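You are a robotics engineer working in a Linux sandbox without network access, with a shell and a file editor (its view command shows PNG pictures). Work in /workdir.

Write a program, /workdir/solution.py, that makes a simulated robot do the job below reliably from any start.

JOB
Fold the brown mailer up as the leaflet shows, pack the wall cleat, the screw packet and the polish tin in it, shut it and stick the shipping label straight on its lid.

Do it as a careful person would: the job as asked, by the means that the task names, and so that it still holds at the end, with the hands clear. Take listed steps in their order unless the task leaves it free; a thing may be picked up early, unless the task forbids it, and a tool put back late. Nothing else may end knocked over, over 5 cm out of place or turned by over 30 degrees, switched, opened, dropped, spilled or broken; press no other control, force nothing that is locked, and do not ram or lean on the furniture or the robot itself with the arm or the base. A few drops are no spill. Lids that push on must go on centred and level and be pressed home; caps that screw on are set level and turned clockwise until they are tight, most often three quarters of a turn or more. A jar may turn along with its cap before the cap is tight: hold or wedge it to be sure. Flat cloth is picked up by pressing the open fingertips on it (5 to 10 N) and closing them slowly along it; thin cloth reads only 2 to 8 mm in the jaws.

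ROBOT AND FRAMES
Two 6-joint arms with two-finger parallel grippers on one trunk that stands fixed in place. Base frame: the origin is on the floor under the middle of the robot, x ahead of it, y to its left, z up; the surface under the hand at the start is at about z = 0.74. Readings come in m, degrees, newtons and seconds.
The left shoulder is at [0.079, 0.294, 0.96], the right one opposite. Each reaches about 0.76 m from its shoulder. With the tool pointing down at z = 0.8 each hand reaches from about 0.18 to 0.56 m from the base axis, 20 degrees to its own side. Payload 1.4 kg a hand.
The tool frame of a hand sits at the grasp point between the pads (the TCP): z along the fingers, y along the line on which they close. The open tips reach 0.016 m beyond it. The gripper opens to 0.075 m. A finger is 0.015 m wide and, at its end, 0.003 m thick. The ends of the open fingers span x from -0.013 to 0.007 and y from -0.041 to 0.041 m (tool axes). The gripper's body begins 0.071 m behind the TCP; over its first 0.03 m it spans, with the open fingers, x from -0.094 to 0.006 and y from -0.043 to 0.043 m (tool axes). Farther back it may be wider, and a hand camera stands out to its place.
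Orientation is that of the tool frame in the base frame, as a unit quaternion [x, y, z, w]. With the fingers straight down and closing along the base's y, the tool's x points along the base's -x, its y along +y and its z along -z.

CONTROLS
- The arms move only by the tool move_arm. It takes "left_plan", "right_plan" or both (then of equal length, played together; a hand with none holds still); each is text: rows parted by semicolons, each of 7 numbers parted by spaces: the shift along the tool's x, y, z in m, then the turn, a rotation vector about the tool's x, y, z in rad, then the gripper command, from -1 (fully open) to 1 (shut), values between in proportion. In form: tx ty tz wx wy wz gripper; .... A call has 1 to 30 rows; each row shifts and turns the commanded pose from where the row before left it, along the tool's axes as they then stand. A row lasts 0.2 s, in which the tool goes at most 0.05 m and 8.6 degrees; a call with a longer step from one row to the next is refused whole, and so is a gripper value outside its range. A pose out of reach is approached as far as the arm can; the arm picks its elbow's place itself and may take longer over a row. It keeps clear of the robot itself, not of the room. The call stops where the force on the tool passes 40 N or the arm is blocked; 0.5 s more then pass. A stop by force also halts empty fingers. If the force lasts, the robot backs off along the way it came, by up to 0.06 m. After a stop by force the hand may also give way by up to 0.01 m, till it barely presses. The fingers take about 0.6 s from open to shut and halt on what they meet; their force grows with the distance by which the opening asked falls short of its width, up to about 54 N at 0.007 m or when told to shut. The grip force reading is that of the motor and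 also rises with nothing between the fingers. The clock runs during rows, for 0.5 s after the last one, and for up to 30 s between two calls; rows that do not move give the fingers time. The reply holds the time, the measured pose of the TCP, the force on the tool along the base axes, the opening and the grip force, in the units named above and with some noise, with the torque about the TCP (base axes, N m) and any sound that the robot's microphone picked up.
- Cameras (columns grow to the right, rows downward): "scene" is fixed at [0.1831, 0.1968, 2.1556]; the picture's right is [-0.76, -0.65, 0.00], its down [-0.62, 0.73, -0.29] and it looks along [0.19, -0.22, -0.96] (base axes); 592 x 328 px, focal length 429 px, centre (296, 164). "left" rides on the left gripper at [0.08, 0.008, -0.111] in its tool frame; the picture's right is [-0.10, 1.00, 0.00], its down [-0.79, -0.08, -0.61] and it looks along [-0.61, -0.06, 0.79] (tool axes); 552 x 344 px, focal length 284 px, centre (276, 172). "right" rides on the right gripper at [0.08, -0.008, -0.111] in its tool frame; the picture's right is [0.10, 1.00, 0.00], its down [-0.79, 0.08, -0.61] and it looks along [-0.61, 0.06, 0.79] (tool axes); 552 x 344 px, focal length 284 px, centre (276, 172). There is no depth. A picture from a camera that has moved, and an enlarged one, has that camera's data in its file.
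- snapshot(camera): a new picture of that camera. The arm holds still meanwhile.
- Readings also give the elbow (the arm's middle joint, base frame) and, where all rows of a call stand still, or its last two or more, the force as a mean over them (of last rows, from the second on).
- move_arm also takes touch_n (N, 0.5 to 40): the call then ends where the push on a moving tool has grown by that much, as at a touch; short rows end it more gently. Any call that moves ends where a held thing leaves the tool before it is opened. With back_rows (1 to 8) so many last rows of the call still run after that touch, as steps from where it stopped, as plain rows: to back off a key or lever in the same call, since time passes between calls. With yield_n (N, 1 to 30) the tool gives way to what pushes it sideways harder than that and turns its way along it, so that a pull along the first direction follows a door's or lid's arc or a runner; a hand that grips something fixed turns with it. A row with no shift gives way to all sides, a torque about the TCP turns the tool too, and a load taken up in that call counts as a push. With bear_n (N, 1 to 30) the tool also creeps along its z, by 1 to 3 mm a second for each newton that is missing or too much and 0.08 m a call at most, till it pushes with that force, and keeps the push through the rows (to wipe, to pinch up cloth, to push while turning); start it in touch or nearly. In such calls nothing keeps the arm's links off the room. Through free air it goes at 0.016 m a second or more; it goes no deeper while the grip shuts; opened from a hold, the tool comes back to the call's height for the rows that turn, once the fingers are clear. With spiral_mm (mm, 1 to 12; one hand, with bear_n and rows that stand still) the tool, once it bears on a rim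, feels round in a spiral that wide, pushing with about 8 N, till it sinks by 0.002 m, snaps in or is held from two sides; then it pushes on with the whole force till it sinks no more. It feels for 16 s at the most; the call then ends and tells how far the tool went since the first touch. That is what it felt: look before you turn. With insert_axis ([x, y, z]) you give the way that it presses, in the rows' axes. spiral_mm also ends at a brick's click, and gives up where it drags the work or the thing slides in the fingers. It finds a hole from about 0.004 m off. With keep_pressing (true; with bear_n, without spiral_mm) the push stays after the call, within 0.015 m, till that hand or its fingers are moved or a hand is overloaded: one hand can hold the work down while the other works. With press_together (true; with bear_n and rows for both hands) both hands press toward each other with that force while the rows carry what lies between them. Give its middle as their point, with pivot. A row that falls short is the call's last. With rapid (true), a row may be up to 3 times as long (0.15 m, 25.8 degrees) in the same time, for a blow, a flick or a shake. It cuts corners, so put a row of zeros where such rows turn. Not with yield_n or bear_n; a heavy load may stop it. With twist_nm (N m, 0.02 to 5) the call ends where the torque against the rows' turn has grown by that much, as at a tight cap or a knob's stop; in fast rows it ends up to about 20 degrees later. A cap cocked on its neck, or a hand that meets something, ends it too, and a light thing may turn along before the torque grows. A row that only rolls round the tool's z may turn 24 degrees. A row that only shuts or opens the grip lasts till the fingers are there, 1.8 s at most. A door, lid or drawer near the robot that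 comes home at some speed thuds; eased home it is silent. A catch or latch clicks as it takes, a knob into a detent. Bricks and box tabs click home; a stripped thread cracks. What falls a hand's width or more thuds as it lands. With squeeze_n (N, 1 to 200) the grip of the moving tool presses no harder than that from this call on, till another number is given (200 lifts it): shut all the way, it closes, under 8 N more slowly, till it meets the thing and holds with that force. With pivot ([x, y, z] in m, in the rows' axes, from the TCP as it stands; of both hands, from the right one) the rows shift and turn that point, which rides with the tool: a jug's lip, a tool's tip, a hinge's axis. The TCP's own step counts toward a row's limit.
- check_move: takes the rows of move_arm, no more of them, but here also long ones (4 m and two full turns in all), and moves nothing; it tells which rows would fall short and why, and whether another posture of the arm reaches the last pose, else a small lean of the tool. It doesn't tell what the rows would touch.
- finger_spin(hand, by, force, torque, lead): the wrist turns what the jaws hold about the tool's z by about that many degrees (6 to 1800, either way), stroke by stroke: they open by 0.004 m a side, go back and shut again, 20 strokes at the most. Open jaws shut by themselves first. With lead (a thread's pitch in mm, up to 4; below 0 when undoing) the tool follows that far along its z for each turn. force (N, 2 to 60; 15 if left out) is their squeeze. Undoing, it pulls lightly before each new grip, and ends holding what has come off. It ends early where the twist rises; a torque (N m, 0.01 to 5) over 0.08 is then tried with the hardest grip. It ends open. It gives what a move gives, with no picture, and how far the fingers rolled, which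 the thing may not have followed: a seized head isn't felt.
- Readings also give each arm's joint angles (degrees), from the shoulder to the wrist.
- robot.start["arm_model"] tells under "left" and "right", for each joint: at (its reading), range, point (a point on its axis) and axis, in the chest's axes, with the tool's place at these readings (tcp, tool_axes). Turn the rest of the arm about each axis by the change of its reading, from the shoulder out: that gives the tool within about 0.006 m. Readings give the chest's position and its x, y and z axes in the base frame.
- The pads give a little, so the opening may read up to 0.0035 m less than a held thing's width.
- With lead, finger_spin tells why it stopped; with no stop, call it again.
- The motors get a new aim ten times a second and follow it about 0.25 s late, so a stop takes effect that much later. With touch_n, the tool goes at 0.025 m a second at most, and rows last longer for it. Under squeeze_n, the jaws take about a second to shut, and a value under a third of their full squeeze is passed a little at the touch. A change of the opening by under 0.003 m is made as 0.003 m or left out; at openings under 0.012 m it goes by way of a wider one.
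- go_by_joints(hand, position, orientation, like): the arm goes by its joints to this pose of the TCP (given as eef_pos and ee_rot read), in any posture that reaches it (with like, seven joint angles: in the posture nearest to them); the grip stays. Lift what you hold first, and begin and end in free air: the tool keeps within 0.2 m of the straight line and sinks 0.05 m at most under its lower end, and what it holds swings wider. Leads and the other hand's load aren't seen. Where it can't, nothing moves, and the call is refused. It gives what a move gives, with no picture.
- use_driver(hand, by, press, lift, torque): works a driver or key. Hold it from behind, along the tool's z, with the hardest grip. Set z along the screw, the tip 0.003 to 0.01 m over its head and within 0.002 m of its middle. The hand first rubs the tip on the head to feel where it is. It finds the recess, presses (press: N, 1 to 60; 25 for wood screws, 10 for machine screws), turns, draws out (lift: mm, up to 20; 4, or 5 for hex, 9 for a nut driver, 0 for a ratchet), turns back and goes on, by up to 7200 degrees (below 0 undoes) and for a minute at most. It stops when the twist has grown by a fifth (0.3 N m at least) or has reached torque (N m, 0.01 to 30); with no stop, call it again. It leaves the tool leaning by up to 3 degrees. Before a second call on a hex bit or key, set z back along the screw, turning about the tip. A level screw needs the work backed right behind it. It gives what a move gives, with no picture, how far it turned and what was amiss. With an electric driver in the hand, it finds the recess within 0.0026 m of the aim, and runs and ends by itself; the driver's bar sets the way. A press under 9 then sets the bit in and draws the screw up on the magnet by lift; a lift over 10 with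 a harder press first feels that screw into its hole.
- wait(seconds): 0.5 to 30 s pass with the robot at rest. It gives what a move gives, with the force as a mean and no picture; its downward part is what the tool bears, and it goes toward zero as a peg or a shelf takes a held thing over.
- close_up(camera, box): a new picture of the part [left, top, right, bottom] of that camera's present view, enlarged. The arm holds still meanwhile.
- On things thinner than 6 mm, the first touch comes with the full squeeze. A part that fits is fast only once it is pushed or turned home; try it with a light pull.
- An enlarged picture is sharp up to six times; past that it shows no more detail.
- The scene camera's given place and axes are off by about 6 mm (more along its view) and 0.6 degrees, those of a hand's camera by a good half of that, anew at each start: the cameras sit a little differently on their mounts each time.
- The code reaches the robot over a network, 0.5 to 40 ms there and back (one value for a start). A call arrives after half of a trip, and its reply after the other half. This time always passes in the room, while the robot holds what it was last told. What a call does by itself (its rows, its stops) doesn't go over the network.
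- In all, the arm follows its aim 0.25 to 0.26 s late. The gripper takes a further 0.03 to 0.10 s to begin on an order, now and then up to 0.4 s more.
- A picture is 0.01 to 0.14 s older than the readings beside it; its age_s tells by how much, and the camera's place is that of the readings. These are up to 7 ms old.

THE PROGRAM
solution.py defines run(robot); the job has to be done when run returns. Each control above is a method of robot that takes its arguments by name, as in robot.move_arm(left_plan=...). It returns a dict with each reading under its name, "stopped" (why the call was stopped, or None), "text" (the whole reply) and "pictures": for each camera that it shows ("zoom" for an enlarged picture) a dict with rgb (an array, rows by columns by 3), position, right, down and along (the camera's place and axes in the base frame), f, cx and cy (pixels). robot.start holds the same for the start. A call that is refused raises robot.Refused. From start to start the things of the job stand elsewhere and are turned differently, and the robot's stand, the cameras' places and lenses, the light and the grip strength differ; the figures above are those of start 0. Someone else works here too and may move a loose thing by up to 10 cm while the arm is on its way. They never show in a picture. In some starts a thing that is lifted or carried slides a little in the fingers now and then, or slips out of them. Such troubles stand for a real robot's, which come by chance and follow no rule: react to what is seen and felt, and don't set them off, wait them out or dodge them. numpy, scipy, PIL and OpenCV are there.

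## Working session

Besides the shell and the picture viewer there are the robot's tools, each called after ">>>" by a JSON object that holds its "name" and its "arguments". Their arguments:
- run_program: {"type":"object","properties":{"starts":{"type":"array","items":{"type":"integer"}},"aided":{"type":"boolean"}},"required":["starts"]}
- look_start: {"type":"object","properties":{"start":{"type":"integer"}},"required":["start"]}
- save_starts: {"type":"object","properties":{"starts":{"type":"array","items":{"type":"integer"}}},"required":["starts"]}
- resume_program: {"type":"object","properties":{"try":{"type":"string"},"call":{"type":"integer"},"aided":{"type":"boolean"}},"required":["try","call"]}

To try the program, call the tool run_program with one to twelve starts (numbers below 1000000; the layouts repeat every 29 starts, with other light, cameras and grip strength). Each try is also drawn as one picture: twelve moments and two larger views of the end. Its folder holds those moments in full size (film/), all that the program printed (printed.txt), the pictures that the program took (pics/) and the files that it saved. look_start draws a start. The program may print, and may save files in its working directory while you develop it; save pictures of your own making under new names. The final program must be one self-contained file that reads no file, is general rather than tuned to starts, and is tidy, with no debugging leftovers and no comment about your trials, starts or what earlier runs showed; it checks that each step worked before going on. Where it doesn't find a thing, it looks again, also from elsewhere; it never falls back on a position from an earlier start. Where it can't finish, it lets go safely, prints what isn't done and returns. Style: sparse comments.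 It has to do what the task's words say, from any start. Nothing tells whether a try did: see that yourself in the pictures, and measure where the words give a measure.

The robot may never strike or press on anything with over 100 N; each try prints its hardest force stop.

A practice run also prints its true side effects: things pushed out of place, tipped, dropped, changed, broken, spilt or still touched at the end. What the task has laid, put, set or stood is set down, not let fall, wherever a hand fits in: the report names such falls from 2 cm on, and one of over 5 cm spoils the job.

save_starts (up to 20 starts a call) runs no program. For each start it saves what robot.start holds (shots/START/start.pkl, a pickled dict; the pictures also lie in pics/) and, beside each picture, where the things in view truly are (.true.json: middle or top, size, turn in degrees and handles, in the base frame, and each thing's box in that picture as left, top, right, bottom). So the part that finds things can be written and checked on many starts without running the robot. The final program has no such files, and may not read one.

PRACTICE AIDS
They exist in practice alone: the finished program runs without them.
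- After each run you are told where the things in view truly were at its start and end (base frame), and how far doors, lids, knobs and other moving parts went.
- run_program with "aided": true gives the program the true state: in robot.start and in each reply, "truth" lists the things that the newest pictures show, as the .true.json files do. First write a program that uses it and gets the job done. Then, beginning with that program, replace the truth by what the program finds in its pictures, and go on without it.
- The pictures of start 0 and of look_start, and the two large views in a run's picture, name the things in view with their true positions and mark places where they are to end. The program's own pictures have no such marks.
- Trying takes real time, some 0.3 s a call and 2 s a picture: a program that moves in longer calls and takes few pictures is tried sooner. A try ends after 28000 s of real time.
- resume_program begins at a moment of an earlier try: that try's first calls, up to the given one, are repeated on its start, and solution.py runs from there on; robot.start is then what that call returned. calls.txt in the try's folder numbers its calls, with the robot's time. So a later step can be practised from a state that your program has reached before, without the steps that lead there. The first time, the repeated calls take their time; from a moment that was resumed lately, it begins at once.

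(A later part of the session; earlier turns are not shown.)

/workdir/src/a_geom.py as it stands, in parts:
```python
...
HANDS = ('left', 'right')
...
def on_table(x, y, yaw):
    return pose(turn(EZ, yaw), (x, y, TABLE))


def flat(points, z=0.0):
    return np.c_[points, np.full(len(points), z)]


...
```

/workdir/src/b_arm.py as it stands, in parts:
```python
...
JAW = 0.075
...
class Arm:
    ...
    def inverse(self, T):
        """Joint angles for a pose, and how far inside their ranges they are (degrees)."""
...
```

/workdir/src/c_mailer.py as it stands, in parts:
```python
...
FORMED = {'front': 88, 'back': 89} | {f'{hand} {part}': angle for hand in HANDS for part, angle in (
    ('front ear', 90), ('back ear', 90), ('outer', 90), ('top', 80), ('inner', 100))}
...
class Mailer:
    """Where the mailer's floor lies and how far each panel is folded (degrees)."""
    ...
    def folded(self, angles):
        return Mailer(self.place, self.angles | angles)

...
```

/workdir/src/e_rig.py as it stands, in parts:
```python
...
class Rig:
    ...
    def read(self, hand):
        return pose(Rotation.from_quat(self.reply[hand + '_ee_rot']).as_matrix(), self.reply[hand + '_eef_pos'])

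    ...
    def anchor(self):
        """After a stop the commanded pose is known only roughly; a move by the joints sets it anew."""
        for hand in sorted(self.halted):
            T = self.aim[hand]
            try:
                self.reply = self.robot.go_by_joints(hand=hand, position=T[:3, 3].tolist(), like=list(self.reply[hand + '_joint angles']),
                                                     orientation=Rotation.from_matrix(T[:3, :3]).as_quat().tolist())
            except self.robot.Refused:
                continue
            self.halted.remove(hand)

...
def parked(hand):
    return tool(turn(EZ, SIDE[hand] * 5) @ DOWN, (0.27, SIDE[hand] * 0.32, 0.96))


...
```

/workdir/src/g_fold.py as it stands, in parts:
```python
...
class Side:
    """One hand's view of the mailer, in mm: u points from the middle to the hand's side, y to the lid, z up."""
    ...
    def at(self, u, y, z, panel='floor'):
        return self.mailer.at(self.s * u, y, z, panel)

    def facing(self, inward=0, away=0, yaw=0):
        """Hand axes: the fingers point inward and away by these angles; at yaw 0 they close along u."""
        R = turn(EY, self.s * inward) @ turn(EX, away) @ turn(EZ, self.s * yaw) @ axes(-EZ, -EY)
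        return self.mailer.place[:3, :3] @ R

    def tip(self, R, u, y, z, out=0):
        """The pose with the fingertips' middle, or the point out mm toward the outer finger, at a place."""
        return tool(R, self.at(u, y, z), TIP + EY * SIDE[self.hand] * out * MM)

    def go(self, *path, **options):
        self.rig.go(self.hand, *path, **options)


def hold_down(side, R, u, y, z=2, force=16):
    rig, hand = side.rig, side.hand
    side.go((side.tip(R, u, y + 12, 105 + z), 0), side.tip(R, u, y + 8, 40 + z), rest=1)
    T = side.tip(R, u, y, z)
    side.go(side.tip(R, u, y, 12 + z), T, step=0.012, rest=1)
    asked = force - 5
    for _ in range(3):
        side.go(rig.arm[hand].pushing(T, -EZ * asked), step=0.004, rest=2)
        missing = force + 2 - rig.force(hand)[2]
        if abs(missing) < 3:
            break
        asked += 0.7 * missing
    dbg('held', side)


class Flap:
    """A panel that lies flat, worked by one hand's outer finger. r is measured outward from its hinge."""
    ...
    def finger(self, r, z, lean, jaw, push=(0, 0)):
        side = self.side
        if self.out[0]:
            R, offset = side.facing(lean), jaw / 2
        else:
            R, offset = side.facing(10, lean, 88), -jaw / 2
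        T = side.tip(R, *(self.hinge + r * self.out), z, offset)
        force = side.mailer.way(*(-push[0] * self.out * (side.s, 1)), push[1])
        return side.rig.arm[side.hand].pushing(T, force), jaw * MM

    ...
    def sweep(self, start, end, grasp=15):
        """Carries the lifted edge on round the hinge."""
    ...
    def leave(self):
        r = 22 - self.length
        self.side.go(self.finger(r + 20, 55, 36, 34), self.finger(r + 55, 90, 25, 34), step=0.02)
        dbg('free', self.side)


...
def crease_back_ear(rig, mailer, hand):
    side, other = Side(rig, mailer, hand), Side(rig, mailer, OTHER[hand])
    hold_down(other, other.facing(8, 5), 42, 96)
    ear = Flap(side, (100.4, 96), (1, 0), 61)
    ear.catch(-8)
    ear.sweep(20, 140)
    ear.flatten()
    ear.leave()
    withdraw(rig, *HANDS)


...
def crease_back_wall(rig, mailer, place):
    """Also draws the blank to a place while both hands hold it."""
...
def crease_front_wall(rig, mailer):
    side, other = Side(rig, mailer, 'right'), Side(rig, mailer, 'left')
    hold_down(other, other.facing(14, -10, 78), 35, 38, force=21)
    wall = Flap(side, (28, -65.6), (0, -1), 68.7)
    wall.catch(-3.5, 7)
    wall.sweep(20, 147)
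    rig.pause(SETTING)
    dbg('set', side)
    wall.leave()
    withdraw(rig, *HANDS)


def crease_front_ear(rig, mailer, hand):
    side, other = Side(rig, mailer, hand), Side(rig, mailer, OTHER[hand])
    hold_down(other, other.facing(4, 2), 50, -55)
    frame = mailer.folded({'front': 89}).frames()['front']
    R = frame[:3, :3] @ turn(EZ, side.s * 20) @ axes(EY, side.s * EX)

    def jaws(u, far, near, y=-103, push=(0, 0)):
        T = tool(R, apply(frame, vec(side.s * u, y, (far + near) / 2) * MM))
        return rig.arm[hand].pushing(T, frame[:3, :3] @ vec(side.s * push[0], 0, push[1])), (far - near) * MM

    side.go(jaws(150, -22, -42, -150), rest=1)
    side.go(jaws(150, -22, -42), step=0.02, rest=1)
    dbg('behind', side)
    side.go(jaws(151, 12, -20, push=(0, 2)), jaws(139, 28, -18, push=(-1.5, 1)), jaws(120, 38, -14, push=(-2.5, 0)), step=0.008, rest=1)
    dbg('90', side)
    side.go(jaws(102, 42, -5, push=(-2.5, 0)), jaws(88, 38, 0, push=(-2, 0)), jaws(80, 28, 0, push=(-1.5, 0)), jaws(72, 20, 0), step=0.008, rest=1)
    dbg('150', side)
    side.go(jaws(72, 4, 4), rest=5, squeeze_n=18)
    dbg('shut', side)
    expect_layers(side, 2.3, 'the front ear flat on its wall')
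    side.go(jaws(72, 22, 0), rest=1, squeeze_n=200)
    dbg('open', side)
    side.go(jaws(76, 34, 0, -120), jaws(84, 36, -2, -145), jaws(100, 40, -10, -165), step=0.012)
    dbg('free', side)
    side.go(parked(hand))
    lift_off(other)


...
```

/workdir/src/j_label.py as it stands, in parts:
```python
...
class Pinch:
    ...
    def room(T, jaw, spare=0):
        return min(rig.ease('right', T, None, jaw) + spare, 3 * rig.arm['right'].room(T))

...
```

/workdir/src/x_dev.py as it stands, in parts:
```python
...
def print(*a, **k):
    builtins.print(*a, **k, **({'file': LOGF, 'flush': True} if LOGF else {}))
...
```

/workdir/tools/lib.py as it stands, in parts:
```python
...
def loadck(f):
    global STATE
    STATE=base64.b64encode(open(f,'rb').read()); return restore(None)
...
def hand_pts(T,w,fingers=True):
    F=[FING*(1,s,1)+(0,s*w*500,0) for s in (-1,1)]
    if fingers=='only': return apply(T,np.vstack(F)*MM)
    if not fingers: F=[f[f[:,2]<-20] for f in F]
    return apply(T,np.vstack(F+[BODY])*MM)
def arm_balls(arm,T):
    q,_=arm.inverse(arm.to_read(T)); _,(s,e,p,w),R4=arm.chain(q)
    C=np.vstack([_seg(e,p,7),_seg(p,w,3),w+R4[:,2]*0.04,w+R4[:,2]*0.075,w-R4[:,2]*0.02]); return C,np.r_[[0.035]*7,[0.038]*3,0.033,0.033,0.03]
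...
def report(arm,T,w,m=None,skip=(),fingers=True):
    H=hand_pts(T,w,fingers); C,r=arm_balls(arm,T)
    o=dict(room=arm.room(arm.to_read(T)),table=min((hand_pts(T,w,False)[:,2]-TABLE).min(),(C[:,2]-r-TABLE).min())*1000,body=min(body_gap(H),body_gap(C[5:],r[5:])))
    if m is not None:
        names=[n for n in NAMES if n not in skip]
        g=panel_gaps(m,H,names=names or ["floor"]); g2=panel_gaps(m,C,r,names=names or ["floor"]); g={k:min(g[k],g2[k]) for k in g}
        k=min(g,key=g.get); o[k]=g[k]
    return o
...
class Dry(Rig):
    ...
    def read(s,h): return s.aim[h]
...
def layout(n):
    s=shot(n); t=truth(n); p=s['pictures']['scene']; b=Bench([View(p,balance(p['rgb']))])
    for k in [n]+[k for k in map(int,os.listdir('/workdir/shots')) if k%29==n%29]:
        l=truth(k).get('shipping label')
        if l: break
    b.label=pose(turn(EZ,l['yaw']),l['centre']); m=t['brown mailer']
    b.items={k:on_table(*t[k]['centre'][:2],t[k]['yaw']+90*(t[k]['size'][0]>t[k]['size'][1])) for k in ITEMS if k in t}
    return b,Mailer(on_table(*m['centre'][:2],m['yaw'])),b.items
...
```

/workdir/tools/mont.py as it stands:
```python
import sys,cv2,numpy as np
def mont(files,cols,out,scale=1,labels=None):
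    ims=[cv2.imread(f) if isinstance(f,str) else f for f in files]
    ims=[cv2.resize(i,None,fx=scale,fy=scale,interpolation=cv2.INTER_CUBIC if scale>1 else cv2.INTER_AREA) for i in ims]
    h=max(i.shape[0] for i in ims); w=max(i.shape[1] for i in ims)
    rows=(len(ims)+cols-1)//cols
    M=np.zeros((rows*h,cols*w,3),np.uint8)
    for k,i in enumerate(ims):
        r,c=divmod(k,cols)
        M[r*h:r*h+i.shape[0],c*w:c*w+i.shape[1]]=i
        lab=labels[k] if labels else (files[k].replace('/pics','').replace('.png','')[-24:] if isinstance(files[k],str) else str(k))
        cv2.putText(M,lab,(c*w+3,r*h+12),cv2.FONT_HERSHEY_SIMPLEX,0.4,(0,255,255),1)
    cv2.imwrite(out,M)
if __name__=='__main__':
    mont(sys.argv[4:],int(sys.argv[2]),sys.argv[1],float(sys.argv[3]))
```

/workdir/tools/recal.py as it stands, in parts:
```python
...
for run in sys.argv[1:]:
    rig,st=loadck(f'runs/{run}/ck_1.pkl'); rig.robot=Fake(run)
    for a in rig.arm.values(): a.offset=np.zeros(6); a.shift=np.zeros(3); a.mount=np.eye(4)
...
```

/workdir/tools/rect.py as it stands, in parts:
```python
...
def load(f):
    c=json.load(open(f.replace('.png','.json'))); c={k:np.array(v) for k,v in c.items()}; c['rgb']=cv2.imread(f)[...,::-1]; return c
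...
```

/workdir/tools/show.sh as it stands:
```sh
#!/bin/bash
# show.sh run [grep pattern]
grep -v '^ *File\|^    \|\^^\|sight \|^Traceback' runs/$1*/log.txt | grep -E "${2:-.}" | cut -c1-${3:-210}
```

```bash
cd /workdir && tools/show.sh 083_start3 | awk '/CK 3/{f=1} /CK 4/{f=0} f' | tail -n +10 | cut -c1-150 | head -24; tools/show.sh 083_start3 | sed -n '/CK 1/,/\[70\]/p' | cut -c1-150; tools/show.sh 083_start3 'held [0-9]|low ' | head -30 | awk '{printf "%s | ", $0}' | cut -c1-1500; ls runs/083_start3/pics | sed -n '60,80p' | tr '\n' ' '
```

```text
[342]   free r [ 25.6 -51.5  98.8] [ 0.6 -0.4 -2.2] w34.2 
[344] seen [378.7 -23.1] -85.5 0.56 front=85 | (377 -20 -86 0) Lfe=-9 Rbe=91 Rfe=-9
[347]   held r [ 51.4 -53.6   2.5] [ 2.1  0.2 16.7] w0.0 
[349]   behind l [152.2 -98.3  37.1] [-1.4 -1.   3.5] w19.9 
[350]   90 l [142.1 -63.8  39. ] [-8.4 13.  21.5] w50.9 
[351]   150 l [114.7 -49.7  39.6] [-0.6 19.2 21.3] w19.6 
[352]   shut l [115.7 -58.6  39.1] [ 1.4 14.6 22.6] w0.0 
Looking again, as the left hand has not got the front ear flat on its wall
[359] seen [379.3 -27.4] -85.8 0.50 Lfe=0 front=85 | (378 -25 -86 0) Lfe=48 Rbe=91 Rfe=-9
[362]   held r [ 50.7 -53.6   2.5] [ 3.1  0.5 16.3] w0.0 
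[364]   behind l [151.5 -97.7  36.5] [-0.5 -0.3  1.8] w20.1 
[365]   90 l [112.6 -45.8  39.9] [-2.4  3.4  0.8] w52.2 
[366]   150 l [ 80.7 -56.4  35.9] [-0.1  2.6  1.4] w19.9 
[367]   shut l [ 78.3 -62.8  34.9] [ 3.4 -0.9  0.1] w6.3 
[368]   open l [ 76.8 -55.6  36.5] [-1.8  2.1  2.5] w22.2 
[369]   free l [ 98.2 -47.8  98.2] [ 2.4 -3.6 -0.6] w50.3 
[373] seen [382. -29.] -87.5 0.46 Lfe=92 front=86 | (380 -26 -87 0) Lfe=91 Rbe=91 Rfe=-9
[376]   held l [ 53.5 -53.6  -0.3] [-0.5  2.  17.3] w0.0 
[378]   behind r [151.  -98.3  40.4] [ 0.4 -0.2  2.5] w19.9 
[379]   90 r [114.6 -48.5  41.5] [-0.9 -3.3  2.9] w51.9 
[380]   150 r [ 75.  -59.2  39.8] [ 1.  -1.8  1. ] w19.9 
[381]   shut r [ 73.7 -64.4  39. ] [3.2 0.6 0.2] w7.0 
[382]   open r [ 73.3 -57.   39.6] [-4.6 -1.8 -0.2] w22.0 
[383]   free r [ 98.4 -50.2 100.9] [-0.1  1.4 -2.1] w50.2 
CK 1 46 t 54.7
[49]    cleat 0.87 [419.2 175.8] 68 | [419. 179. 748.] -112.0
[49]   packet 0.93 [412.4 293.1] 111 | [418. 289. 748.] 111.0
[49]   sh tin 0.88 [551.6 190.8] 99 | [552. 193. 748.] 167.0
[50] seen [ 434.9 -116.5] -62.6 0.85 | (435 -114 -63 0) 
[50] stage wall cleat [530. 262.]
[52]    cleat 0.92 [417.3 179.2] 68 | [419. 179. 748.] -112.0
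[54] low [0.1 0.2 0.5] [-2.5  1.   1.3]
[55] held 38.6
  [56] STOPPED stopped in row 4 (left hand): the held thing left the tool; the commanded pose is now the measured one
Looking again, as stopped in row 4 (left hand): the held thing left the tool; the commanded pose is now the measured one
[63]    cleat 0.87 [409.  176.3] 68 | [416. 170. 748.] -112.0
[63]   packet 0.93 [410.6 292.2] 110 | [418. 289. 748.] 111.0
[63]   sh tin 0.88 [551.6 190.8] 99 | [552. 193. 748.] 167.0
[64] seen [ 434.9 -116.5] -62.6 0.86 | (435 -114 -63 0) 
[64] stage wall cleat [530. 262.]
[66]    cleat 0.91 [413.7 170. ] 68 | [416. 170. 748.] -112.0
[68] low [-1.3 -0.1  0.1] [-2.9  1.5  1.1]
[69] held 38.8
  [70] STOPPED stopped in row 4 (left hand): the held thing left the tool; the commanded pose is now the measured one
[54] low [0.1 0.2 0.5] [-2.5  1.   1.3] | [55] held 38.6 | [68] low [-1.3 -0.1  0.1] [-2.9  1.5  1.1] | [69] held 38.8 | [82] low [-1.  -0.7  1.2] [ 0.3 -0.1  2.3] | [83] held 38.8 | [96] low [-1.1 -1.4  1.2] [-0.1  0.9  2.8] | [97] held 0.00 | [108] low [-1.5 -0.8  1.2] [-0.1  0.1  1.9] | [109] held 38.4 | [122] low [-0.9 -1.1  0.8] [0.9 0.4 1.5] | [123] held 38.2 | [136] low [-0.6 -1.6  1. ] [-2.5  0.1  1.2] | [137] held 38.2 | [150] low [-0.6 -0.7  0.8] [0.3 1.  2.6] | [151] held 38.6 | [164] low [0.2 0.  0.9] [-1.2  0.3  2.3] | [165] held 39.0 | [178] low [-1.6 -0.1  0.7] [-0.8  1.1  1.6] | [179] held 38.2 | [192] low [-0.8 -1.1  1.1] [-1.3  0.   2.4] | [193] held 38.2 | [206] low [-0.8 -1.6  1. ] [-0.7 -0.3  1. ] | [207] held 38.2 | [234] low [-0.  -0.5  0.4] [-0.5  0.9  2. ] | [235] held 43.1 | [446] low [ 2.3 -1.1 -1.4] [-0.3 -0.2  1.8] | [447] held 43.1 | [468] low [-2.8 -0.7 -2.5] [ 1.1 -2.2  8. ] | [469] held 47.3 | 
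073_left.png 074_scene.json 074_scene.png 075_zoom.json 075_zoom.png 077_left.json 077_left.png 090_left.json 090_left.png 091_scene.json 091_scene.png 092_zoom.json 092_zoom.png 094_left.json 094_left.png 107_left.json 107_left.png 108_scene.json 108_scene.png 109_zoom.json 109_zoom.png 
```

```bash
cd /workdir && cat > /tmp/t4.py <<'EOF'
exec(open('tools/lib.py').read())
for n in (0,1,2,3,4,6,9,14,17,20,23,28):
    rig,st=loadck(f'runs/083_start{n}/ck_1.pkl'); b=rig.bench; s=st['stations']; b0,_,_=layout(n)
    print(n,'front %.3f back %.3f left %.3f right %.3f'%(b.front,b.back,b.left,b.right),'(offline back %.3f)'%b0.back,s.flat[:2,3]*1000,s.folding[:2,3]*1000)
print([(n,round(layout(n)[0].front,3),round(layout(n)[0].back,3),round(layout(n)[0].left,3)) for n in range(29)])
EOF
python3 /tmp/t4.py | sed 's/np.float64//g'; tools/show.sh 083_start4 | sed -n '/CK 1/,/CK 2/p' | grep -E 'seen|stage|Look' | cut -c1-120
```

```text
0 front 0.310 back 0.820 left 0.390 right -0.530 (offline back 0.820) [352.   0.] [378.   0.]
1 front 0.260 back 0.760 left 0.435 right -0.480 (offline back 0.755) [352.   0.] [378.   0.]
2 front 0.260 back 0.760 left 0.390 right -0.530 (offline back 0.765) [352.   0.] [378.   0.]
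3 front 0.310 back 0.825 left 0.335 right -0.580 (offline back 0.815) [352. -20.] [378. -20.]
4 front 0.160 back 0.620 left 0.390 right -0.530 (offline back 0.625) [275.   10.8] [378.   10.8]
6 front 0.310 back 0.790 left 0.340 right -0.580 (offline back 0.790) [352. -15.] [378. -15.]
9 front 0.260 back 0.770 left 0.440 right -0.480 (offline back 0.750) [352.   0.] [378.   0.]
14 front 0.165 back 0.660 left 0.440 right -0.480 (offline back 0.675) [315.   0.] [378.   0.]
17 front 0.310 back 0.820 left 0.235 right -0.680 (offline back 0.825) [ 352. -120.] [ 378. -120.]
20 front 0.210 back 0.710 left 0.390 right -0.525 (offline back 0.700) [352.   0.] [378.   0.]
23 front 0.185 back 0.660 left 0.440 right -0.480 (offline back 0.655) [315.   0.] [378.   0.]
28 front 0.260 back 0.780 left 0.440 right -0.480 (offline back 0.795) [352.  20.] [378.  20.]
[(0, (0.31), (0.82), (0.395)), (1, (0.25), (0.755), (0.44)), (2, (0.26), (0.765), (0.395)), (3, (0.3), (0.815), (0.34)), (4, (0.165), (0.625), (0.375)), (5, (0.265), (0.74), (0.42)), (6, (0.305), (0.79), (0.335)), (7, (0.25), (0.765), (0.455)), (8, (0.32), (0.83), (0.415)), (9, (0.245), (0.75), (0.435)), (10, (0.21), (0.71), (0.385)), (11, (0.265), (0.755), (0.37)), (12, (0.26), (0.74), (0.45)), (13, (0.265), (0.765), (0.33)), (14, (0.175), (0.675), (0.44)), (15, (0.255), (0.775), (0.335)), (16, (0.255), (0.76), (0.435)), (17, (0.315), (0.825), (0.235)), (18, (0.21), (0.71), (0.385)), (19, (0.16), (0.675), (0.445)), (20, (0.205), (0.7), (0.41)), (21, (0.255), (0.75), (0.34)), (22, (0.265), (0.785), (0.4)), (23, (0.18), (0.655), (0.425)), (24, (0.21), (0.73), (0.405)), (25, (0.215), (0.735), (0.4)), (26, (0.26), (0.77), (0.45)), (27, (0.255), (0.74), (0.445)), (28, (0.275), (0.795), (0.435))]
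[59] seen [293.1 -34.2] -84.3 0.86 | (292 -35 -84 0) 
[59] stage wall cleat [ 40. -20.   0.]
[81] seen [293.1 -34.2] -84.3 0.85 | (292 -35 -84 0) 
[81] stage wall cleat [ 20. -60.   0.]
[94] seen [293.1 -34.2] -84.3 0.85 | (292 -35 -84 0) 
[94] stage wall cleat [500. 357.]
[110] seen [293.1 -34.3] -84.3 0.85 | (292 -35 -84 0) 
[110] stage screw packet [280. 347.]
[125] seen [293.1 -34.2] -84.3 0.85 | (292 -35 -84 0) 
[142] seen [281.    1.5] -88.3 0.77 | (280 1 -88 0) 
```

View /workdir/runs/083_start4/film.png

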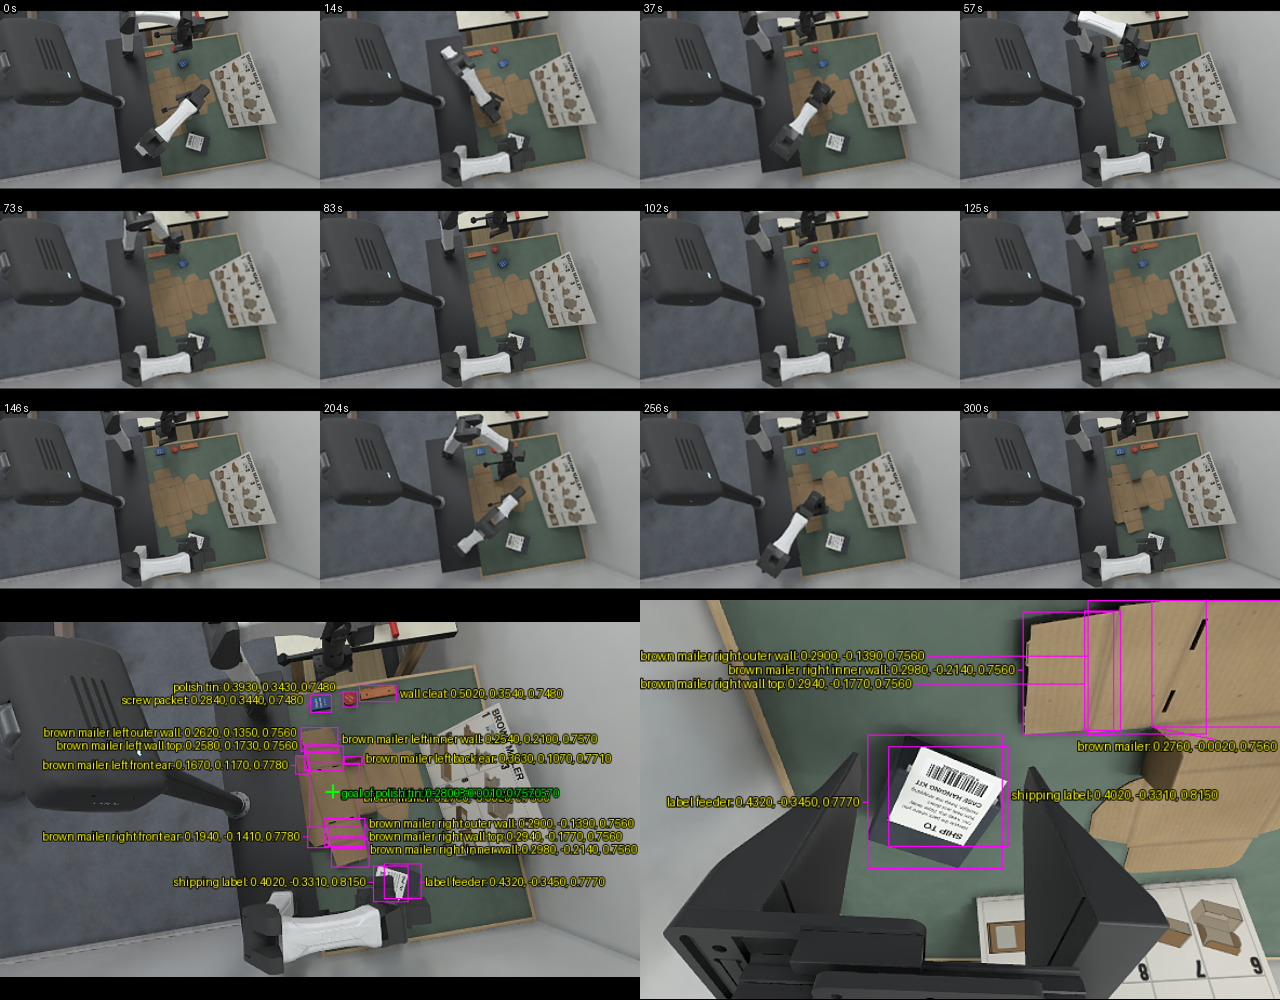

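```bash
cd /workdir && cat > tools/reach.py <<'EOF'
exec(open('/workdir/tools/lib.py').read())
expect_layers=lambda *a:None
class Quick(Dry):
    def play(s,tracks,**o):
        s.n+=1
        for k in range(max(map(len,tracks.values()))):
            for h,t in tracks.items():
                s.aim[h]=t[k][0]; r=s.arm[h].room(t[k][0])
                if r<s.worst.get(h,(99,))[0]:
                    q=np.degrees(s.arm[h].inverse(t[k][0])[0]); lim=np.degrees(s.arm[h].limits); d=np.r_[q-lim[:,0],lim[:,1]-q]; j=int(d.argmin())
                    s.worst[h]=(r,s.n,('-+'[j//6]+str(j%6)) if abs(d[j]-r)<0.01 else 'far')
        s.clicks+=1
D=Quick(); D.clicks=0
def dry(f):
    D.aim={h:parked(h) for h in HANDS}; D.grip=dict.fromkeys(HANDS,-1.0); D.worst={}; D.n=0; f(D)
    return ' '.join('%s%3.0f@%-2d%-3s'%(h[0],*D.worst[h]) for h in HANDS if h in D.worst)
EARS={'left back ear':90,'right back ear':90}
UP=EARS|{'back':45,'front':85}
LIDDED=FORMED|{'left wing':93,'right wing':93}
EOF
cat > /tmp/t5.py <<'EOF'
exec(open('/workdir/tools/reach.py').read())
Flap.beyond=lambda s:-3
for x,y in ((0.275,0.01),(0.29,0),(0.315,0),(0.352,0),(0.352,-0.06),(0.352,-0.12),(0.33,-0.12)):
    P=on_table(x,y,-90)
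    print(x,y,'| Lbe',dry(lambda D:crease_back_ear(D,Mailer(P),'left')),'| Rbe',dry(lambda D:crease_back_ear(D,Mailer(P),'right')),'| back',dry(lambda D:crease_back_wall(D,Mailer(P,EARS),on_table(0.378,y,-90))))
for x,y in ((0.36,0),(0.378,0.03),(0.378,0),(0.395,0),(0.41,0),(0.378,-0.06),(0.378,-0.09),(0.378,-0.12),(0.36,-0.12)):
    P=on_table(x,y,-90)
    print(x,y,'| front',dry(lambda D:crease_front_wall(D,Mailer(P,EARS|{'back':45}))),'| Lfe',dry(lambda D:crease_front_ear(D,Mailer(P,UP),'left')),'| Rfe',dry(lambda D:crease_front_ear(D,Mailer(P,UP),'right')))
print(np.degrees(D.arm['left'].limits))
EOF
python3 /tmp/t5.py
```

```text
0.275 0.01 | Lbe l 13@15+3  r 13@15+3  | Rbe l 13@15+3  r 13@15+3  | back l 13@16+3  r 13@11+3 
0.29 0 | Lbe l 13@15+3  r 13@15+3  | Rbe l 13@15+3  r 13@15+3  | back l 13@16+3  r 13@11+3 
0.315 0 | Lbe l 13@15+3  r 13@15+3  | Rbe l 13@15+3  r 13@15+3  | back l 13@16+3  r 13@11+3 
0.352 0 | Lbe l 13@15+3  r 13@15+3  | Rbe l 13@15+3  r 13@15+3  | back l 13@16+3  r 13@11+3 
0.352 -0.06 | Lbe l 13@15+3  r 13@15+3  | Rbe l  7@1 far r 13@15+3  | back l 13@16+3  r 13@11+3 
0.352 -0.12 | Lbe l 13@15+3  r 13@15+3  | Rbe l -5@1 far r 13@15+3  | back l  7@5 +3  r 13@11+3 
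0.33 -0.12 | Lbe l 13@15+3  r 13@15+3  | Rbe l -5@1 far r 13@15+3  | back l  8@15+3  r 13@11+3 
0.36 0 | front l 13@15+3  r 13@15+3  | Lfe l 13@11+3  r 13@13+3  | Rfe l 13@13+3  r 13@11+3 
0.378 0.03 | front l 13@15+3  r 13@15+3  | Lfe l 13@11+3  r 13@13+3  | Rfe l 13@13+3  r 13@11+3 
0.378 0 | front l 13@1 +3  r 13@15+3  | Lfe l 13@11+3  r 13@13+3  | Rfe l 13@13+3  r 13@11+3 
0.395 0 | front l  7@1 +3  r 13@15+3  | Lfe l 13@11+3  r 13@13+3  | Rfe l 13@13+3  r 13@11+3 
0.41 0 | front l -6@1 +3  r 13@15+3  | Lfe l 13@11+3  r 13@13+3  | Rfe l 13@13+3  r 13@11+3 
0.378 -0.06 | front l -5@1 far r 13@15+3  | Lfe l 13@11+3  r 13@13+3  | Rfe l 13@13+3  r 13@11+3 
0.378 -0.09 | front l -5@1 far r 13@15+3  | Lfe l 13@11+3  r 13@13+3  | Rfe l 13@13+3  r 13@11+3 
0.378 -0.12 | front l -5@1 far r 13@15+3  | Lfe l 13@11+3  r 13@13+3  | Rfe l 13@13+3  r 13@11+3 
0.36 -0.12 | front l -5@1 far r 13@15+3  | Lfe l 13@11+3  r 13@13+3  | Rfe l 13@13+3  r 13@11+3 
[[-148.  173.]
 [ -88.  118.]
 [   2.  175.]
 [ -88.   88.]
 [   2.  178.]
 [-118.  118.]]
```

```bash
cd /workdir && cat > /tmp/t6.py <<'EOF'
exec(open('/workdir/tools/lib.py').read())
import sys
for run in sys.argv[1:]:
    L=pickle.load(open(f'runs/{run}/log.pkl','rb')); rig,_=loadck(f'runs/{run}/ck_1.pkl')
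    for n,aim,r,o in L:
        if 'out of reach' in r['text']:
            i=r['text'].index('out of reach'); print(run,n,r['text'][max(0,i-160):i+200].replace('\n',' / '))
            for h in HANDS: print('   ',h,np.round(r[h+'_joint angles']),np.array(r[h+'_eef_pos'])*1000,np.array(r[h+'_elbow'])*1000)
            break
EOF
python3 /tmp/t6.py 083_start4 083_start17
```

```text
083_start4 178 t_grip_width: 0.0022 / right_finger_force: 56.7 / right_joint angles: [45.8, 15.1, 0.0, 142.0, -6.6, 114.3, 39.2] / right_elbow: [0.1221, -0.2361, 1.2151] / right hand out of reach, approached as far as the arm can: row 11 (row 11: the arm would meet the robot's body; short by 0.003 m and 4.0 degrees) / right joints allow a turn about the tool's z of: [80.0, -170.0] / c
    left [ -4.  -2.   0. 107.  77.  90.   3.] [272.2 314.7 978.9] [  73.   300.8 1223.9]
    right [ 46.  15.   0. 142.  -7. 114.  39.] [318.3 -95.8 789.6] [ 122.1 -236.1 1215.1]
083_start17 222 ht_grip_width: 0.0384 / right_finger_force: 0.1 / right_joint angles: [16.9, 12.2, 0.0, 131.5, 29.0, 71.8, -74.2] / right_elbow: [0.1321, -0.2779, 1.2178] / right hand out of reach, approached as far as the arm can: row 3 (row 3: the arm would meet the other arm; short by 0.008 m and 0.0 degrees) / right joints allow a turn about the tool's z of: [0.0, -40.0] / chest po
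    left [52. 54.  0. 77. 43. 90. 59.] [314.3 -88.  761.5] [ 202.1  115.9 1116.9]
    right [ 17.  12.   0. 132.  29.  72. -74.] [ 332.6 -205.1  811.4] [ 132.1 -277.9 1217.8]
```

```bash
cd /workdir && cat >> tools/reach.py <<'EOF'
F=Dry(quiet=True); F.clicks=0
_p=Dry.play
def _play2(s,tracks,**o):
    before=dict(s.worst); _p(s,tracks,**o); s.clicks=getattr(s,'clicks',0)+1
    for k,v in s.worst.items():
        if v!=before.get(k): s.at[k]=s.n
Dry.play=_play2
def full(f,m=None,skip=(),lim=26):
    F.aim={h:parked(h) for h in HANDS}; F.grip=dict.fromkeys(HANDS,-1.0); F.worst={}; F.at={}; F.n=0; F.m=m; F.skip=skip; f(F)
    return ' '.join('%s=%.0f@%d'%(k,v,F.at[k]) for k,v in F.worst.items() if v<(12.5 if 'room' in k else lim))
Flap.beyond=lambda s:-3
EOF
cat > /tmp/t5.py <<'EOF'
exec(open('/workdir/tools/reach.py').read())
for x,y in ((0.275,0.01),(0.315,0),(0.352,0),(0.352,-0.12)):
    P=on_table(x,y,-90)
    print(x,y,'| Lbe',full(lambda D:crease_back_ear(D,Mailer(P),'left')),'| Rbe',full(lambda D:crease_back_ear(D,Mailer(P),'right')),'| back',full(lambda D:crease_back_wall(D,Mailer(P,EARS),on_table(0.378,y,-90))))
for x,y in ((0.36,0),(0.378,0.03),(0.378,0),(0.395,0),(0.378,-0.06),(0.378,-0.12),(0.36,-0.12)):
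    P=on_table(x,y,-90)
    print(x,y,'| front',full(lambda D:crease_front_wall(D,Mailer(P,EARS|{'back':45}))),'| Lfe',full(lambda D:crease_front_ear(D,Mailer(P,UP),'left')),'| Rfe',full(lambda D:crease_front_ear(D,Mailer(P,UP),'right')))
EOF
time python3 /tmp/t5.py
```

```text
0.275 0.01 | Lbe l:table=22@12 | Rbe r:table=22@12 | back r:body=-13@4
0.315 0 | Lbe l:table=21@12 | Rbe r:table=21@12 | back r:body=19@10
0.352 0 | Lbe l:table=19@12 | Rbe r:table=19@12 | back r:body=19@10
0.352 -0.12 | Lbe l:table=14@12 | Rbe l:room=-5@1 r:table=21@12 | back r:body=19@10 l:room=7@5
0.36 0 | front l:table=18@5 arms=13@11 r:body=15@12 | Lfe arms=25@10 | Rfe arms=25@10
0.378 0.03 | front l:table=18@5 arms=6@11 | Lfe arms=23@10 | Rfe 
0.378 0 | front l:table=16@5 arms=8@11 | Lfe  | Rfe 
0.395 0 | front l:room=7@1 l:table=15@5 arms=4@11 | Lfe  | Rfe 
0.378 -0.06 | front l:room=-5@1 l:table=13@5 arms=18@11 | Lfe  | Rfe arms=19@10
0.378 -0.12 | front l:room=-5@1 l:table=9@5 arms=13@13 | Lfe  | Rfe arms=12@10
0.36 -0.12 | front l:room=-5@1 l:table=10@5 arms=21@13 r:body=15@12 | Lfe  | Rfe arms=10@10
real	0m14.126s
user	0m10.915s
sys	0m3.412s
```

```bash
cd /workdir && cat > /tmp/t7.py <<'EOF'
exec(open('/workdir/tools/reach.py').read())
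from scipy.spatial.distance import cdist
stations=[(0.368,0.02),(0.39,0.02),(0.368,-0.12),(0.39,-0.12)]
def balls(h,T,w):
    H=hand_pts(T,w); C,r=arm_balls(F.arm[h],T); return np.vstack([H[::2],C]),np.r_[np.zeros(len(H[::2])),r]
class Rec(Quick):
    def play(s,tracks,**o):
        for h,t in tracks.items():
            for T,g in t: s.rec.append((T,(1-g)/2*JAW)); s.aim[h]=T
R=Rec()
def right_path(m,u,sl):
    R.rec=[]; R.aim={h:parked(h) for h in HANDS}
    wall=Flap(Side(R,m,'right'),(u,-65.6),(0,-1),68.7)
    R.aim['right']=wall.finger(60,40,12,60)[0]
    wall.sweep(20,147); wall.leave()
    return [balls('right',*p) for p in R.rec[::3]]
res=[]
M=[Mailer(on_table(x,y,-90),EARS|{'back':45}) for x,y in stations]
for ur in (28,):
  P=[right_path(m,ur,10) for m in M]
  P=[(np.vstack([a for a,_ in p]),np.concatenate([b for _,b in p])) for p in P]
  for inward,away,yaw,u,y in itertools.product((14,24,34),(-15,-5,5),(0,40,78,-30),(35,50,62),(22,38)):
    w={}
    for m,(C,r) in zip(M,P):
        s=Side(F,m,'left'); Rr=s.facing(inward,away,yaw); T=s.tip(Rr,u,y,2)
        c,rr=balls('left',T,0); o={'arms':(cdist(c,C)-rr[:,None]-r).min()*1000}
        o['room']=2*min(F.arm['left'].room(T),F.arm['left'].room(s.tip(Rr,u+20,y,70)))
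        rep=report(F.arm['left'],T,0,m.folded({'front':147}),skip=('floor','left outer'),fingers=True); rep.pop('room'); k=list(rep)[-1]; o['panel']=rep[k]+8
        for k,v in o.items(): w[k]=min(w.get(k,1e9),v)
    res.append((min(w.values()),(ur,inward,away,yaw,u,y),fmt(w)))
for r in sorted(res,key=lambda r:-r[0])[:14]: print(r)
print([r for r in res if r[1]==(28,14,-5,78,35,38)])
EOF
time python3 /tmp/t7.py | sed 's/np.float64//g'
```

```text
(22.437381230287176, (28, 24, -5, 78, 35, 38), 'arms=35 room=32 panel=22')
(20.87892527001174, (28, 24, -5, 78, 35, 22), 'arms=21 room=42 panel=21')
((20.491178731614013), (28, 14, -5, 78, 50, 22), 'arms=20 room=24 panel=23')
((20.443388796802047), (28, 24, 5, 78, 35, 38), 'arms=20 room=55 panel=21')
((15.10026689617329), (28, 14, 5, 78, 50, 38), 'arms=15 room=42 panel=22')
(14.916718765767657, (28, 14, 5, 40, 35, 38), 'arms=25 room=27 panel=15')
(14.07661030054216, (28, 34, -15, 78, 35, 38), 'arms=56 room=21 panel=14')
((12.781412419452415), (28, 14, 5, 40, 35, 22), 'arms=13 room=37 panel=18')
(11.800782636635056, (28, 24, -5, 78, 50, 38), 'arms=39 room=39 panel=12')
(11.769901850236078, (28, 14, -5, 78, 62, 38), 'arms=35 room=19 panel=12')
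(11.749011436995561, (28, 14, -5, 78, 62, 22), 'arms=21 room=31 panel=12')
(10.739560374658003, (28, 14, 5, 78, 62, 38), 'arms=21 room=47 panel=11')
(10.083331928738415, (28, 14, -5, 40, 50, 22), 'arms=32 room=12 panel=10')
(9.777479590715824, (28, 24, -15, 78, 50, 22), 'arms=39 room=16 panel=10')
[(-15.922887850026198, (28, 14, -5, 78, 35, 38), 'arms=21 room=-16 panel=29')]
real	0m13.364s
user	0m12.182s
sys	0m1.329s
```

```bash
cd /workdir && cat > /tmp/t8.py <<'EOF'
exec(open('/workdir/tools/reach.py').read())
src=open('src/g_fold.py').read()
def variant(*pairs):
    s=src
    for a,b in pairs: assert a in s,a; s=s.replace(a,b)
    exec(s,globals()); Flap.beyond=lambda s:-3
for a in ('4, 2), 50','12, 2), 46','16, 2), 42','16, 8), 42'):
    variant(('4, 2), 50',a))
    print(a,[full(lambda D:crease_front_ear(D,Mailer(on_table(x,y,-90),UP),h),Mailer(on_table(x,y,-90),UP|{'front':89,'left front ear':92*(h=='right')}),('floor','front',h+' front ear',h+' outer')) for x,y,h in ((0.37,0.02,'left'),(0.37,0.02,'right'),(0.37,-0.12,'right'),(0.39,-0.12,'right'))])
for a in ('8, 5), 42','16, 5), 42','20, 10), 42'):
    variant(('8, 5), 42',a))
    print(a,[full(lambda D:crease_back_ear(D,Mailer(on_table(x,y,-90)),h),Mailer(on_table(x,y,-90),{'left back ear':90*(h=='right')}),('floor','back','lid',h+' back ear',h+' outer',h+' wing',h+' top',h+' inner')) for x,y,h in ((0.36,0.02,'left'),(0.36,-0.12,'right'),(0.27,0,'right'))])
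variant(('14, -10, 78), 35, 38','24, -5, 78), 35, 38'))
for x,y in ((0.365,0.02),(0.395,0.02),(0.365,-0.12),(0.395,-0.12)):
    m=Mailer(on_table(x,y,-90),EARS|{'back':45}); print(x,y,full(lambda D:crease_front_wall(D,m),m,('floor','front','left front ear','right front ear')))
for sl in (0,-5):
  variant(('14, -10, 78), 35, 38','24, -5, 78), 35, 38'),('side.facing(10, lean, 88)','side.facing(np.interp(lean,(12,24),(%d,10)), lean, 88)'%sl))
  for x,y in ((0.365,0.02),(0.395,0.02),(0.365,-0.12),(0.395,-0.12)):
    m=Mailer(on_table(x,y,-90),EARS|{'back':45}); print(sl,x,y,full(lambda D:crease_front_wall(D,m),m,('floor','front','left front ear','right front ear')))
EOF
time python3 /tmp/t8.py | sed 's/np.float64//g'
```

```text
Traceback (most recent call last):
  File "/tmp/t8.py", line 9, in <module>
    print(a,[full(lambda D:crease_front_ear(D,Mailer(on_table(x,y,-90),UP),h),Mailer(on_table(x,y,-90),UP|{'front':89,'left front ear':92*(h=='right')}),('floor','front',h+' front ear',h+' outer')) for x,y,h in ((0.37,0.02,'left'),(0.37,0.02,'right'),(0.37,-0.12,'right'),(0.39,-0.12,'right'))])
             ~~~~^^^^^^^^^^^^^^^^^^^^^^^^^^^^^^^^^^^^^^^^^^^^^^^^^^^^^^^^^^^^^^^^^^^^^^^^^^^^^^^^^^^^^^^^^^^^^^^^^^^^^^^^^^^^^^^^^^^^^^^^^^^^^^^^^^^^^^^^^^^^^^^^^^^^^^^^^^^^^^^^^^^^^^^^^^^^^^^^^^^^
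  File "<string>", line 28, in full
  File "/tmp/t8.py", line 9, in <lambda>
    print(a,[full(lambda D:crease_front_ear(D,Mailer(on_table(x,y,-90),UP),h),Mailer(on_table(x,y,-90),UP|{'front':89,'left front ear':92*(h=='right')}),('floor','front',h+' front ear',h+' outer')) for x,y,h in ((0.37,0.02,'left'),(0.37,0.02,'right'),(0.37,-0.12,'right'),(0.39,-0.12,'right'))])
                           ~~~~~~~~~~~~~~~~^^^^^^^^^^^^^^^^^^^^^^^^^^^^^^^^^^
  File "<string>", line 224, in crease_front_ear
  File "<string>", line 148, in expect_layers
Trouble: the left hand has not got the front ear flat on its wall

real	0m1.275s
user	0m1.254s
sys	0m0.138s
```

```bash
cd /workdir && sed -i 's/exec(s,globals()); Flap.beyond=lambda s:-3/exec(s,globals()); Flap.beyond=lambda s:-3; globals()["expect_layers"]=lambda *a:None/' /tmp/t8.py && time python3 /tmp/t8.py | sed 's/np.float64//g'
```

```text
4, 2), 50 ['r:right front ear=2@3 arms=24@10 r:right back ear=18@12', 'l:left front ear=4@3 l:left back ear=18@12', 'arms=11@10 l:left front ear=4@3 l:left back ear=16@12', 'arms=14@10 l:left front ear=3@3 l:left back ear=16@12']
12, 2), 46 ['r:right front ear=-1@3 r:right back ear=14@12', 'l:left front ear=-0@3 l:left back ear=15@12', 'l:left front ear=-1@3', 'l:left front ear=-1@3']
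16, 2), 42 ['r:right front ear=-1@3 r:right back ear=12@12', 'l:left front ear=-1@3 l:left back ear=13@12', 'l:left front ear=-1@3 l:left back ear=25@2', 'l:left front ear=-1@3 l:left back ear=25@2']
16, 8), 42 ['r:right front ear=1@3', 'l:left front ear=-1@3', 'l:left front ear=-1@3', 'l:table=26@3 l:left front ear=-1@3']
8, 5), 42 ['l:table=19@12', 'l:room=-5@1 l:left back ear=4@3 r:table=21@12', 'l:left back ear=4@3 r:table=22@12']
16, 5), 42 ['r:table=26@3 l:table=19@12', 'l:room=-5@1 l:table=22@3 l:left back ear=-1@3 r:table=21@12', 'l:left back ear=-1@3 r:table=22@12']
20, 10), 42 ['r:table=22@3 l:table=19@12', 'l:table=18@3 l:left back ear=-1@3 r:table=21@12', 'l:left back ear=-1@3 r:table=22@12']
0.365 0.02 l:table=17@5 arms=13@13 l:left back ear=-1@5 r:body=20@12
0.395 0.02 l:table=15@5 arms=13@13 l:left back ear=-1@5
0.365 -0.12 l:room=12@1 l:table=7@5 arms=14@13 l:left back ear=-1@4 r:body=20@12
0.395 -0.12 l:room=-5@1 l:table=5@5 arms=14@13 l:left back ear=-1@4
0 0.365 0.02 l:table=17@5 arms=9@11 l:left back ear=-1@5 r:body=20@12
0 0.395 0.02 l:table=15@5 arms=-1@11 l:left back ear=-1@5
0 0.365 -0.12 l:room=12@1 l:table=7@5 arms=12@11 l:left back ear=-1@4 r:body=20@12
0 0.395 -0.12 l:room=-5@1 l:table=5@5 arms=11@11 l:left back ear=-1@4
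-5 0.365 0.02 l:table=17@5 arms=11@11 l:left back ear=-1@5 r:body=17@8
-5 0.395 0.02 l:table=15@5 arms=-1@11 l:left back ear=-1@5
-5 0.365 -0.12 l:room=12@1 l:table=7@5 arms=-0@11 l:left back ear=-1@4 r:body=17@8
-5 0.395 -0.12 l:room=-5@1 l:table=5@5 arms=-5@11 l:left back ear=-1@4
real	0m54.043s
user	0m46.876s
sys	0m6.557s
```

```bash
cd /workdir && cat > /tmp/t8.py <<'EOF'
exec(open('/workdir/tools/reach.py').read())
src=open('src/g_fold.py').read()
def variant(*pairs):
    s=src
    for a,b in pairs: assert a in s,a; s=s.replace(a,b)
    exec(s,globals()); Flap.beyond=lambda s:-3; globals()["expect_layers"]=lambda *a:None
for hold in ('24, -5, 78), 35, 38','22, -10, 78), 35, 38'):
 for sl,yaw in ((10,88),(10,98),(6,96)):
  variant(('14, -10, 78), 35, 38',hold),('side.facing(10, lean, 88)','side.facing(np.interp(lean,(12,20),(%d,10)), lean, np.interp(lean,(12,20),(%d,88)))'%(sl,yaw)),('side.go((side.tip(R, u, y + 12, 105 + z), 0), side.tip(R, u, y + 8, 40 + z), rest=1)','side.go((side.tip(R, u+8, y + 6, 95 + z), 0), side.tip(R, u, y + 8, 40 + z), rest=1)'))
  print(hold,sl,yaw,[full(lambda D:crease_front_wall(D,Mailer(on_table(x,y,-90),EARS|{'back':45}))) for x,y in ((0.365,0.02),(0.395,0.02),(0.365,-0.12),(0.39,-0.12))])
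EOF
time python3 /tmp/t8.py | sed 's/np.float64//g; s/l:table=[0-9]*@5 //g'
```

```text
24, -5, 78), 35, 38 10 88 ['arms=13@13 r:body=20@12', 'arms=13@13', 'arms=14@13 r:body=20@12', 'l:room=7@1 arms=14@13']
24, -5, 78), 35, 38 10 98 ['arms=13@13 r:body=8@12', 'arms=13@13', 'arms=14@13 r:body=8@12', 'l:room=7@1 arms=14@13']
24, -5, 78), 35, 38 6 96 ['arms=13@13 r:body=11@12', 'arms=11@11', 'arms=14@13 r:body=11@12', 'l:room=7@1 arms=14@13']
22, -10, 78), 35, 38 10 88 ['arms=24@13 r:body=20@12', 'arms=18@11', 'l:room=4@1 arms=22@13 r:body=20@12', 'l:room=-5@15 arms=23@13']
22, -10, 78), 35, 38 10 98 ['arms=24@13 r:body=8@12', 'arms=20@11', 'l:room=4@1 arms=22@13 r:body=8@12', 'l:room=-5@15 arms=23@13']
22, -10, 78), 35, 38 6 96 ['arms=21@11 r:body=11@12', 'arms=11@11', 'l:room=4@1 arms=22@13 r:body=11@12', 'l:room=-5@15 arms=23@13']
real	0m16.986s
user	0m12.702s
sys	0m4.169s
```

```bash
cd /workdir && for s in 1 2 3 9 28 6; do echo == $s; tools/show.sh 083_start$s 'tilted|under|  90 |shut . .*w[0-9]' | sed 's/^runs[^:]*://' | awk '/tilted/{f=1} f' | grep -E 'tilted|under' | cut -c1-90; done; echo; tools/show.sh 083_start28 | awk '/CK 7/{f=1} f' | cut -c1-200;  echo; tools/show.sh 083_start3 | awk '/CK 7/{f=1} /CK 8/{f=0} f' | cut -c1-200
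```

```text
== 1
[213]   tilted l [263.5  -6.1  10.5] [-0.9  0.7  2.6] w0.0 
[214]   under l [234.9 -10.4   8.5] [ 2.2  3.1 -2.8] w0.0 
[233]   tilted r [262.8  -7.   11. ] [-0.6 -1.   2.7] w0.0 
[234]   under r [233.8  -9.4  10.8] [ 0.3 -3.7  1.8] w0.0 
== 2
[201]   tilted l [264.1  -6.2  10.6] [0.2 1.2 1. ] w0.0 
[202]   under l [235.5  -9.9   7.6] [ 3.5  3.7 -2.9] w0.0 
[221]   tilted r [261.6  -5.5   9.5] [-0.8 -0.5  2.1] w0.0 
[222]   under r [231.7  -9.1   8. ] [ 0.2 -1.2 -0.6] w0.0 
[200]   tilted l [261.3  -6.4  11.6] [-0.9 -1.8  2. ] w0.0 
[201]   under l [233.9  -9.8   9.8] [ 2.2  4.7 -3. ] w0.0 
[220]   tilted r [263.5  -3.4   9.6] [-0.7 -0.3  1.3] w0.0 
[221]   under r [233.5  -5.6   8.2] [-3.2 -1.1  1.3] w0.0 
== 3
[395]   tilted l [263.1  -5.3   8.1] [0.2 0.3 2.4] w0.0 
[396]   under l [234.1  -8.2   6.4] [ 1.2  2.9 -0.1] w0.0 
[417]   tilted r [260.8  -6.   11.4] [-3.1  0.9  2.4] w0.0 
[418]   under r [231.   -8.    9.9] [ 2.1 -1.3 -3.1] w0.0 
== 9
[196]   tilted l [264.5  -9.2   9.4] [-0.7 -0.4  2.4] w0.0 
[197]   under l [236.3 -12.2   7. ] [ 2.8  3.6 -3.2] w0.0 
[214]   tilted r [264.5  -0.6  12.1] [-1.7 -0.8  2.1] w0.0 
[215]   under r [232.1  -1.2  12.4] [-0.7 -0.2  1.7] w0.0 
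== 28
[200]   tilted l [261.3  -6.4  11.6] [-0.9 -1.8  2. ] w0.0 
[201]   under l [233.9  -9.8   9.8] [ 2.2  4.7 -3. ] w0.0 
[220]   tilted r [263.5  -3.4   9.6] [-0.7 -0.3  1.3] w0.0 
[221]   under r [233.5  -5.6   8.2] [-3.2 -1.1  1.3] w0.0 
== 6
[293]   tilted l [264.   -6.9  10.1] [-1.7  0.2  1.9] w0.0 
[294]   under l [239.9 -11.    4.3] [ 2.6  5.2 -1.4] w0.0 

CK 7 356 t 661.2
[359]    [ -9.1 -66.7  46.5] [-12.3  -1.7 128.3] [-1.3 -6.   0.8] [2.  2.5 0.7] 
[362]    [ -0.6 -71.6 158.2] [-10.5   0.7 128. ] [-1.3 -4.4  4.2] [3.8 4.9 1.5] 
[364]    [ -0.2 -47.  112.7] [ -9.4   1.6 129.1] [-2.5 -7.6 -2.5] [4.  5.3 2.9] 
[365]    [ -0.5 -52.6  90.6] [ -9.2  -6.3 117.7] [-2.5 -7.6 -2.5] [4.  5.3 2.9] 
  [367] STOPPED stopped in row 4 (left hand): the force on the tool passed its limit at 43 N (the readings are from after the stop); the commanded pose is now the measured one
85, 1.5)])
<run_path>.Trouble: stopped in row 4 (left hand): the force on the tool passed its limit at 43 N (the readings are from after the stop); the commanded pose is now the measured one
(386 16 -88 0) back=90 front=87 Linner=98 Lwing=92 Louter=90 Ltop=82 lid=63 Rwing=92 Rtop=82 tuck=95

CK 7 562 t 932.1
[564]    [ -8.9 -69.4  49.8] [-11.1   4.3 127.7] [0. 0. 0.] [0. 0. 0.] 
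[566]    [ -1.2 -71.1 159.7] [-11.2   4.1 126.9] [0. 0. 0.] [0. 0. 0.] 
[568]    [ -0.5 -46.7 113.9] [-11.    2.5 126.8] [-1.2 -1.3 -4.3] [ 1.4 -1.2  2.6] 
[569]    [ -0.5 -53.4  93.7] [-10.9  -7.6 113.6] [-1.2 -1.3 -4.3] [ 1.4 -1.2  2.6] 
[570]    [ -0.9 -63.5  82.6] [-10.8 -14.8  96.8] [-1.2 -1.3 -4.3] [ 1.4 -1.2  2.6] 
[574]    [ 313.6 -122.8  222.4] [-11.2 -18.8  70.1] [-1.2 -1.3 -4.3] [ 1.4 -1.2  2.6] 
[578] seen [378.8  -0.6] -86.4 0.36 | (378 2 -86 0) Lbe=90 Linner=99 Lwing=92 Louter=90 Ltop=80 lid=91 Rbe=90 Rfe=90 Rinner=98 Rwing=93 Router=90 Rtop=81
```

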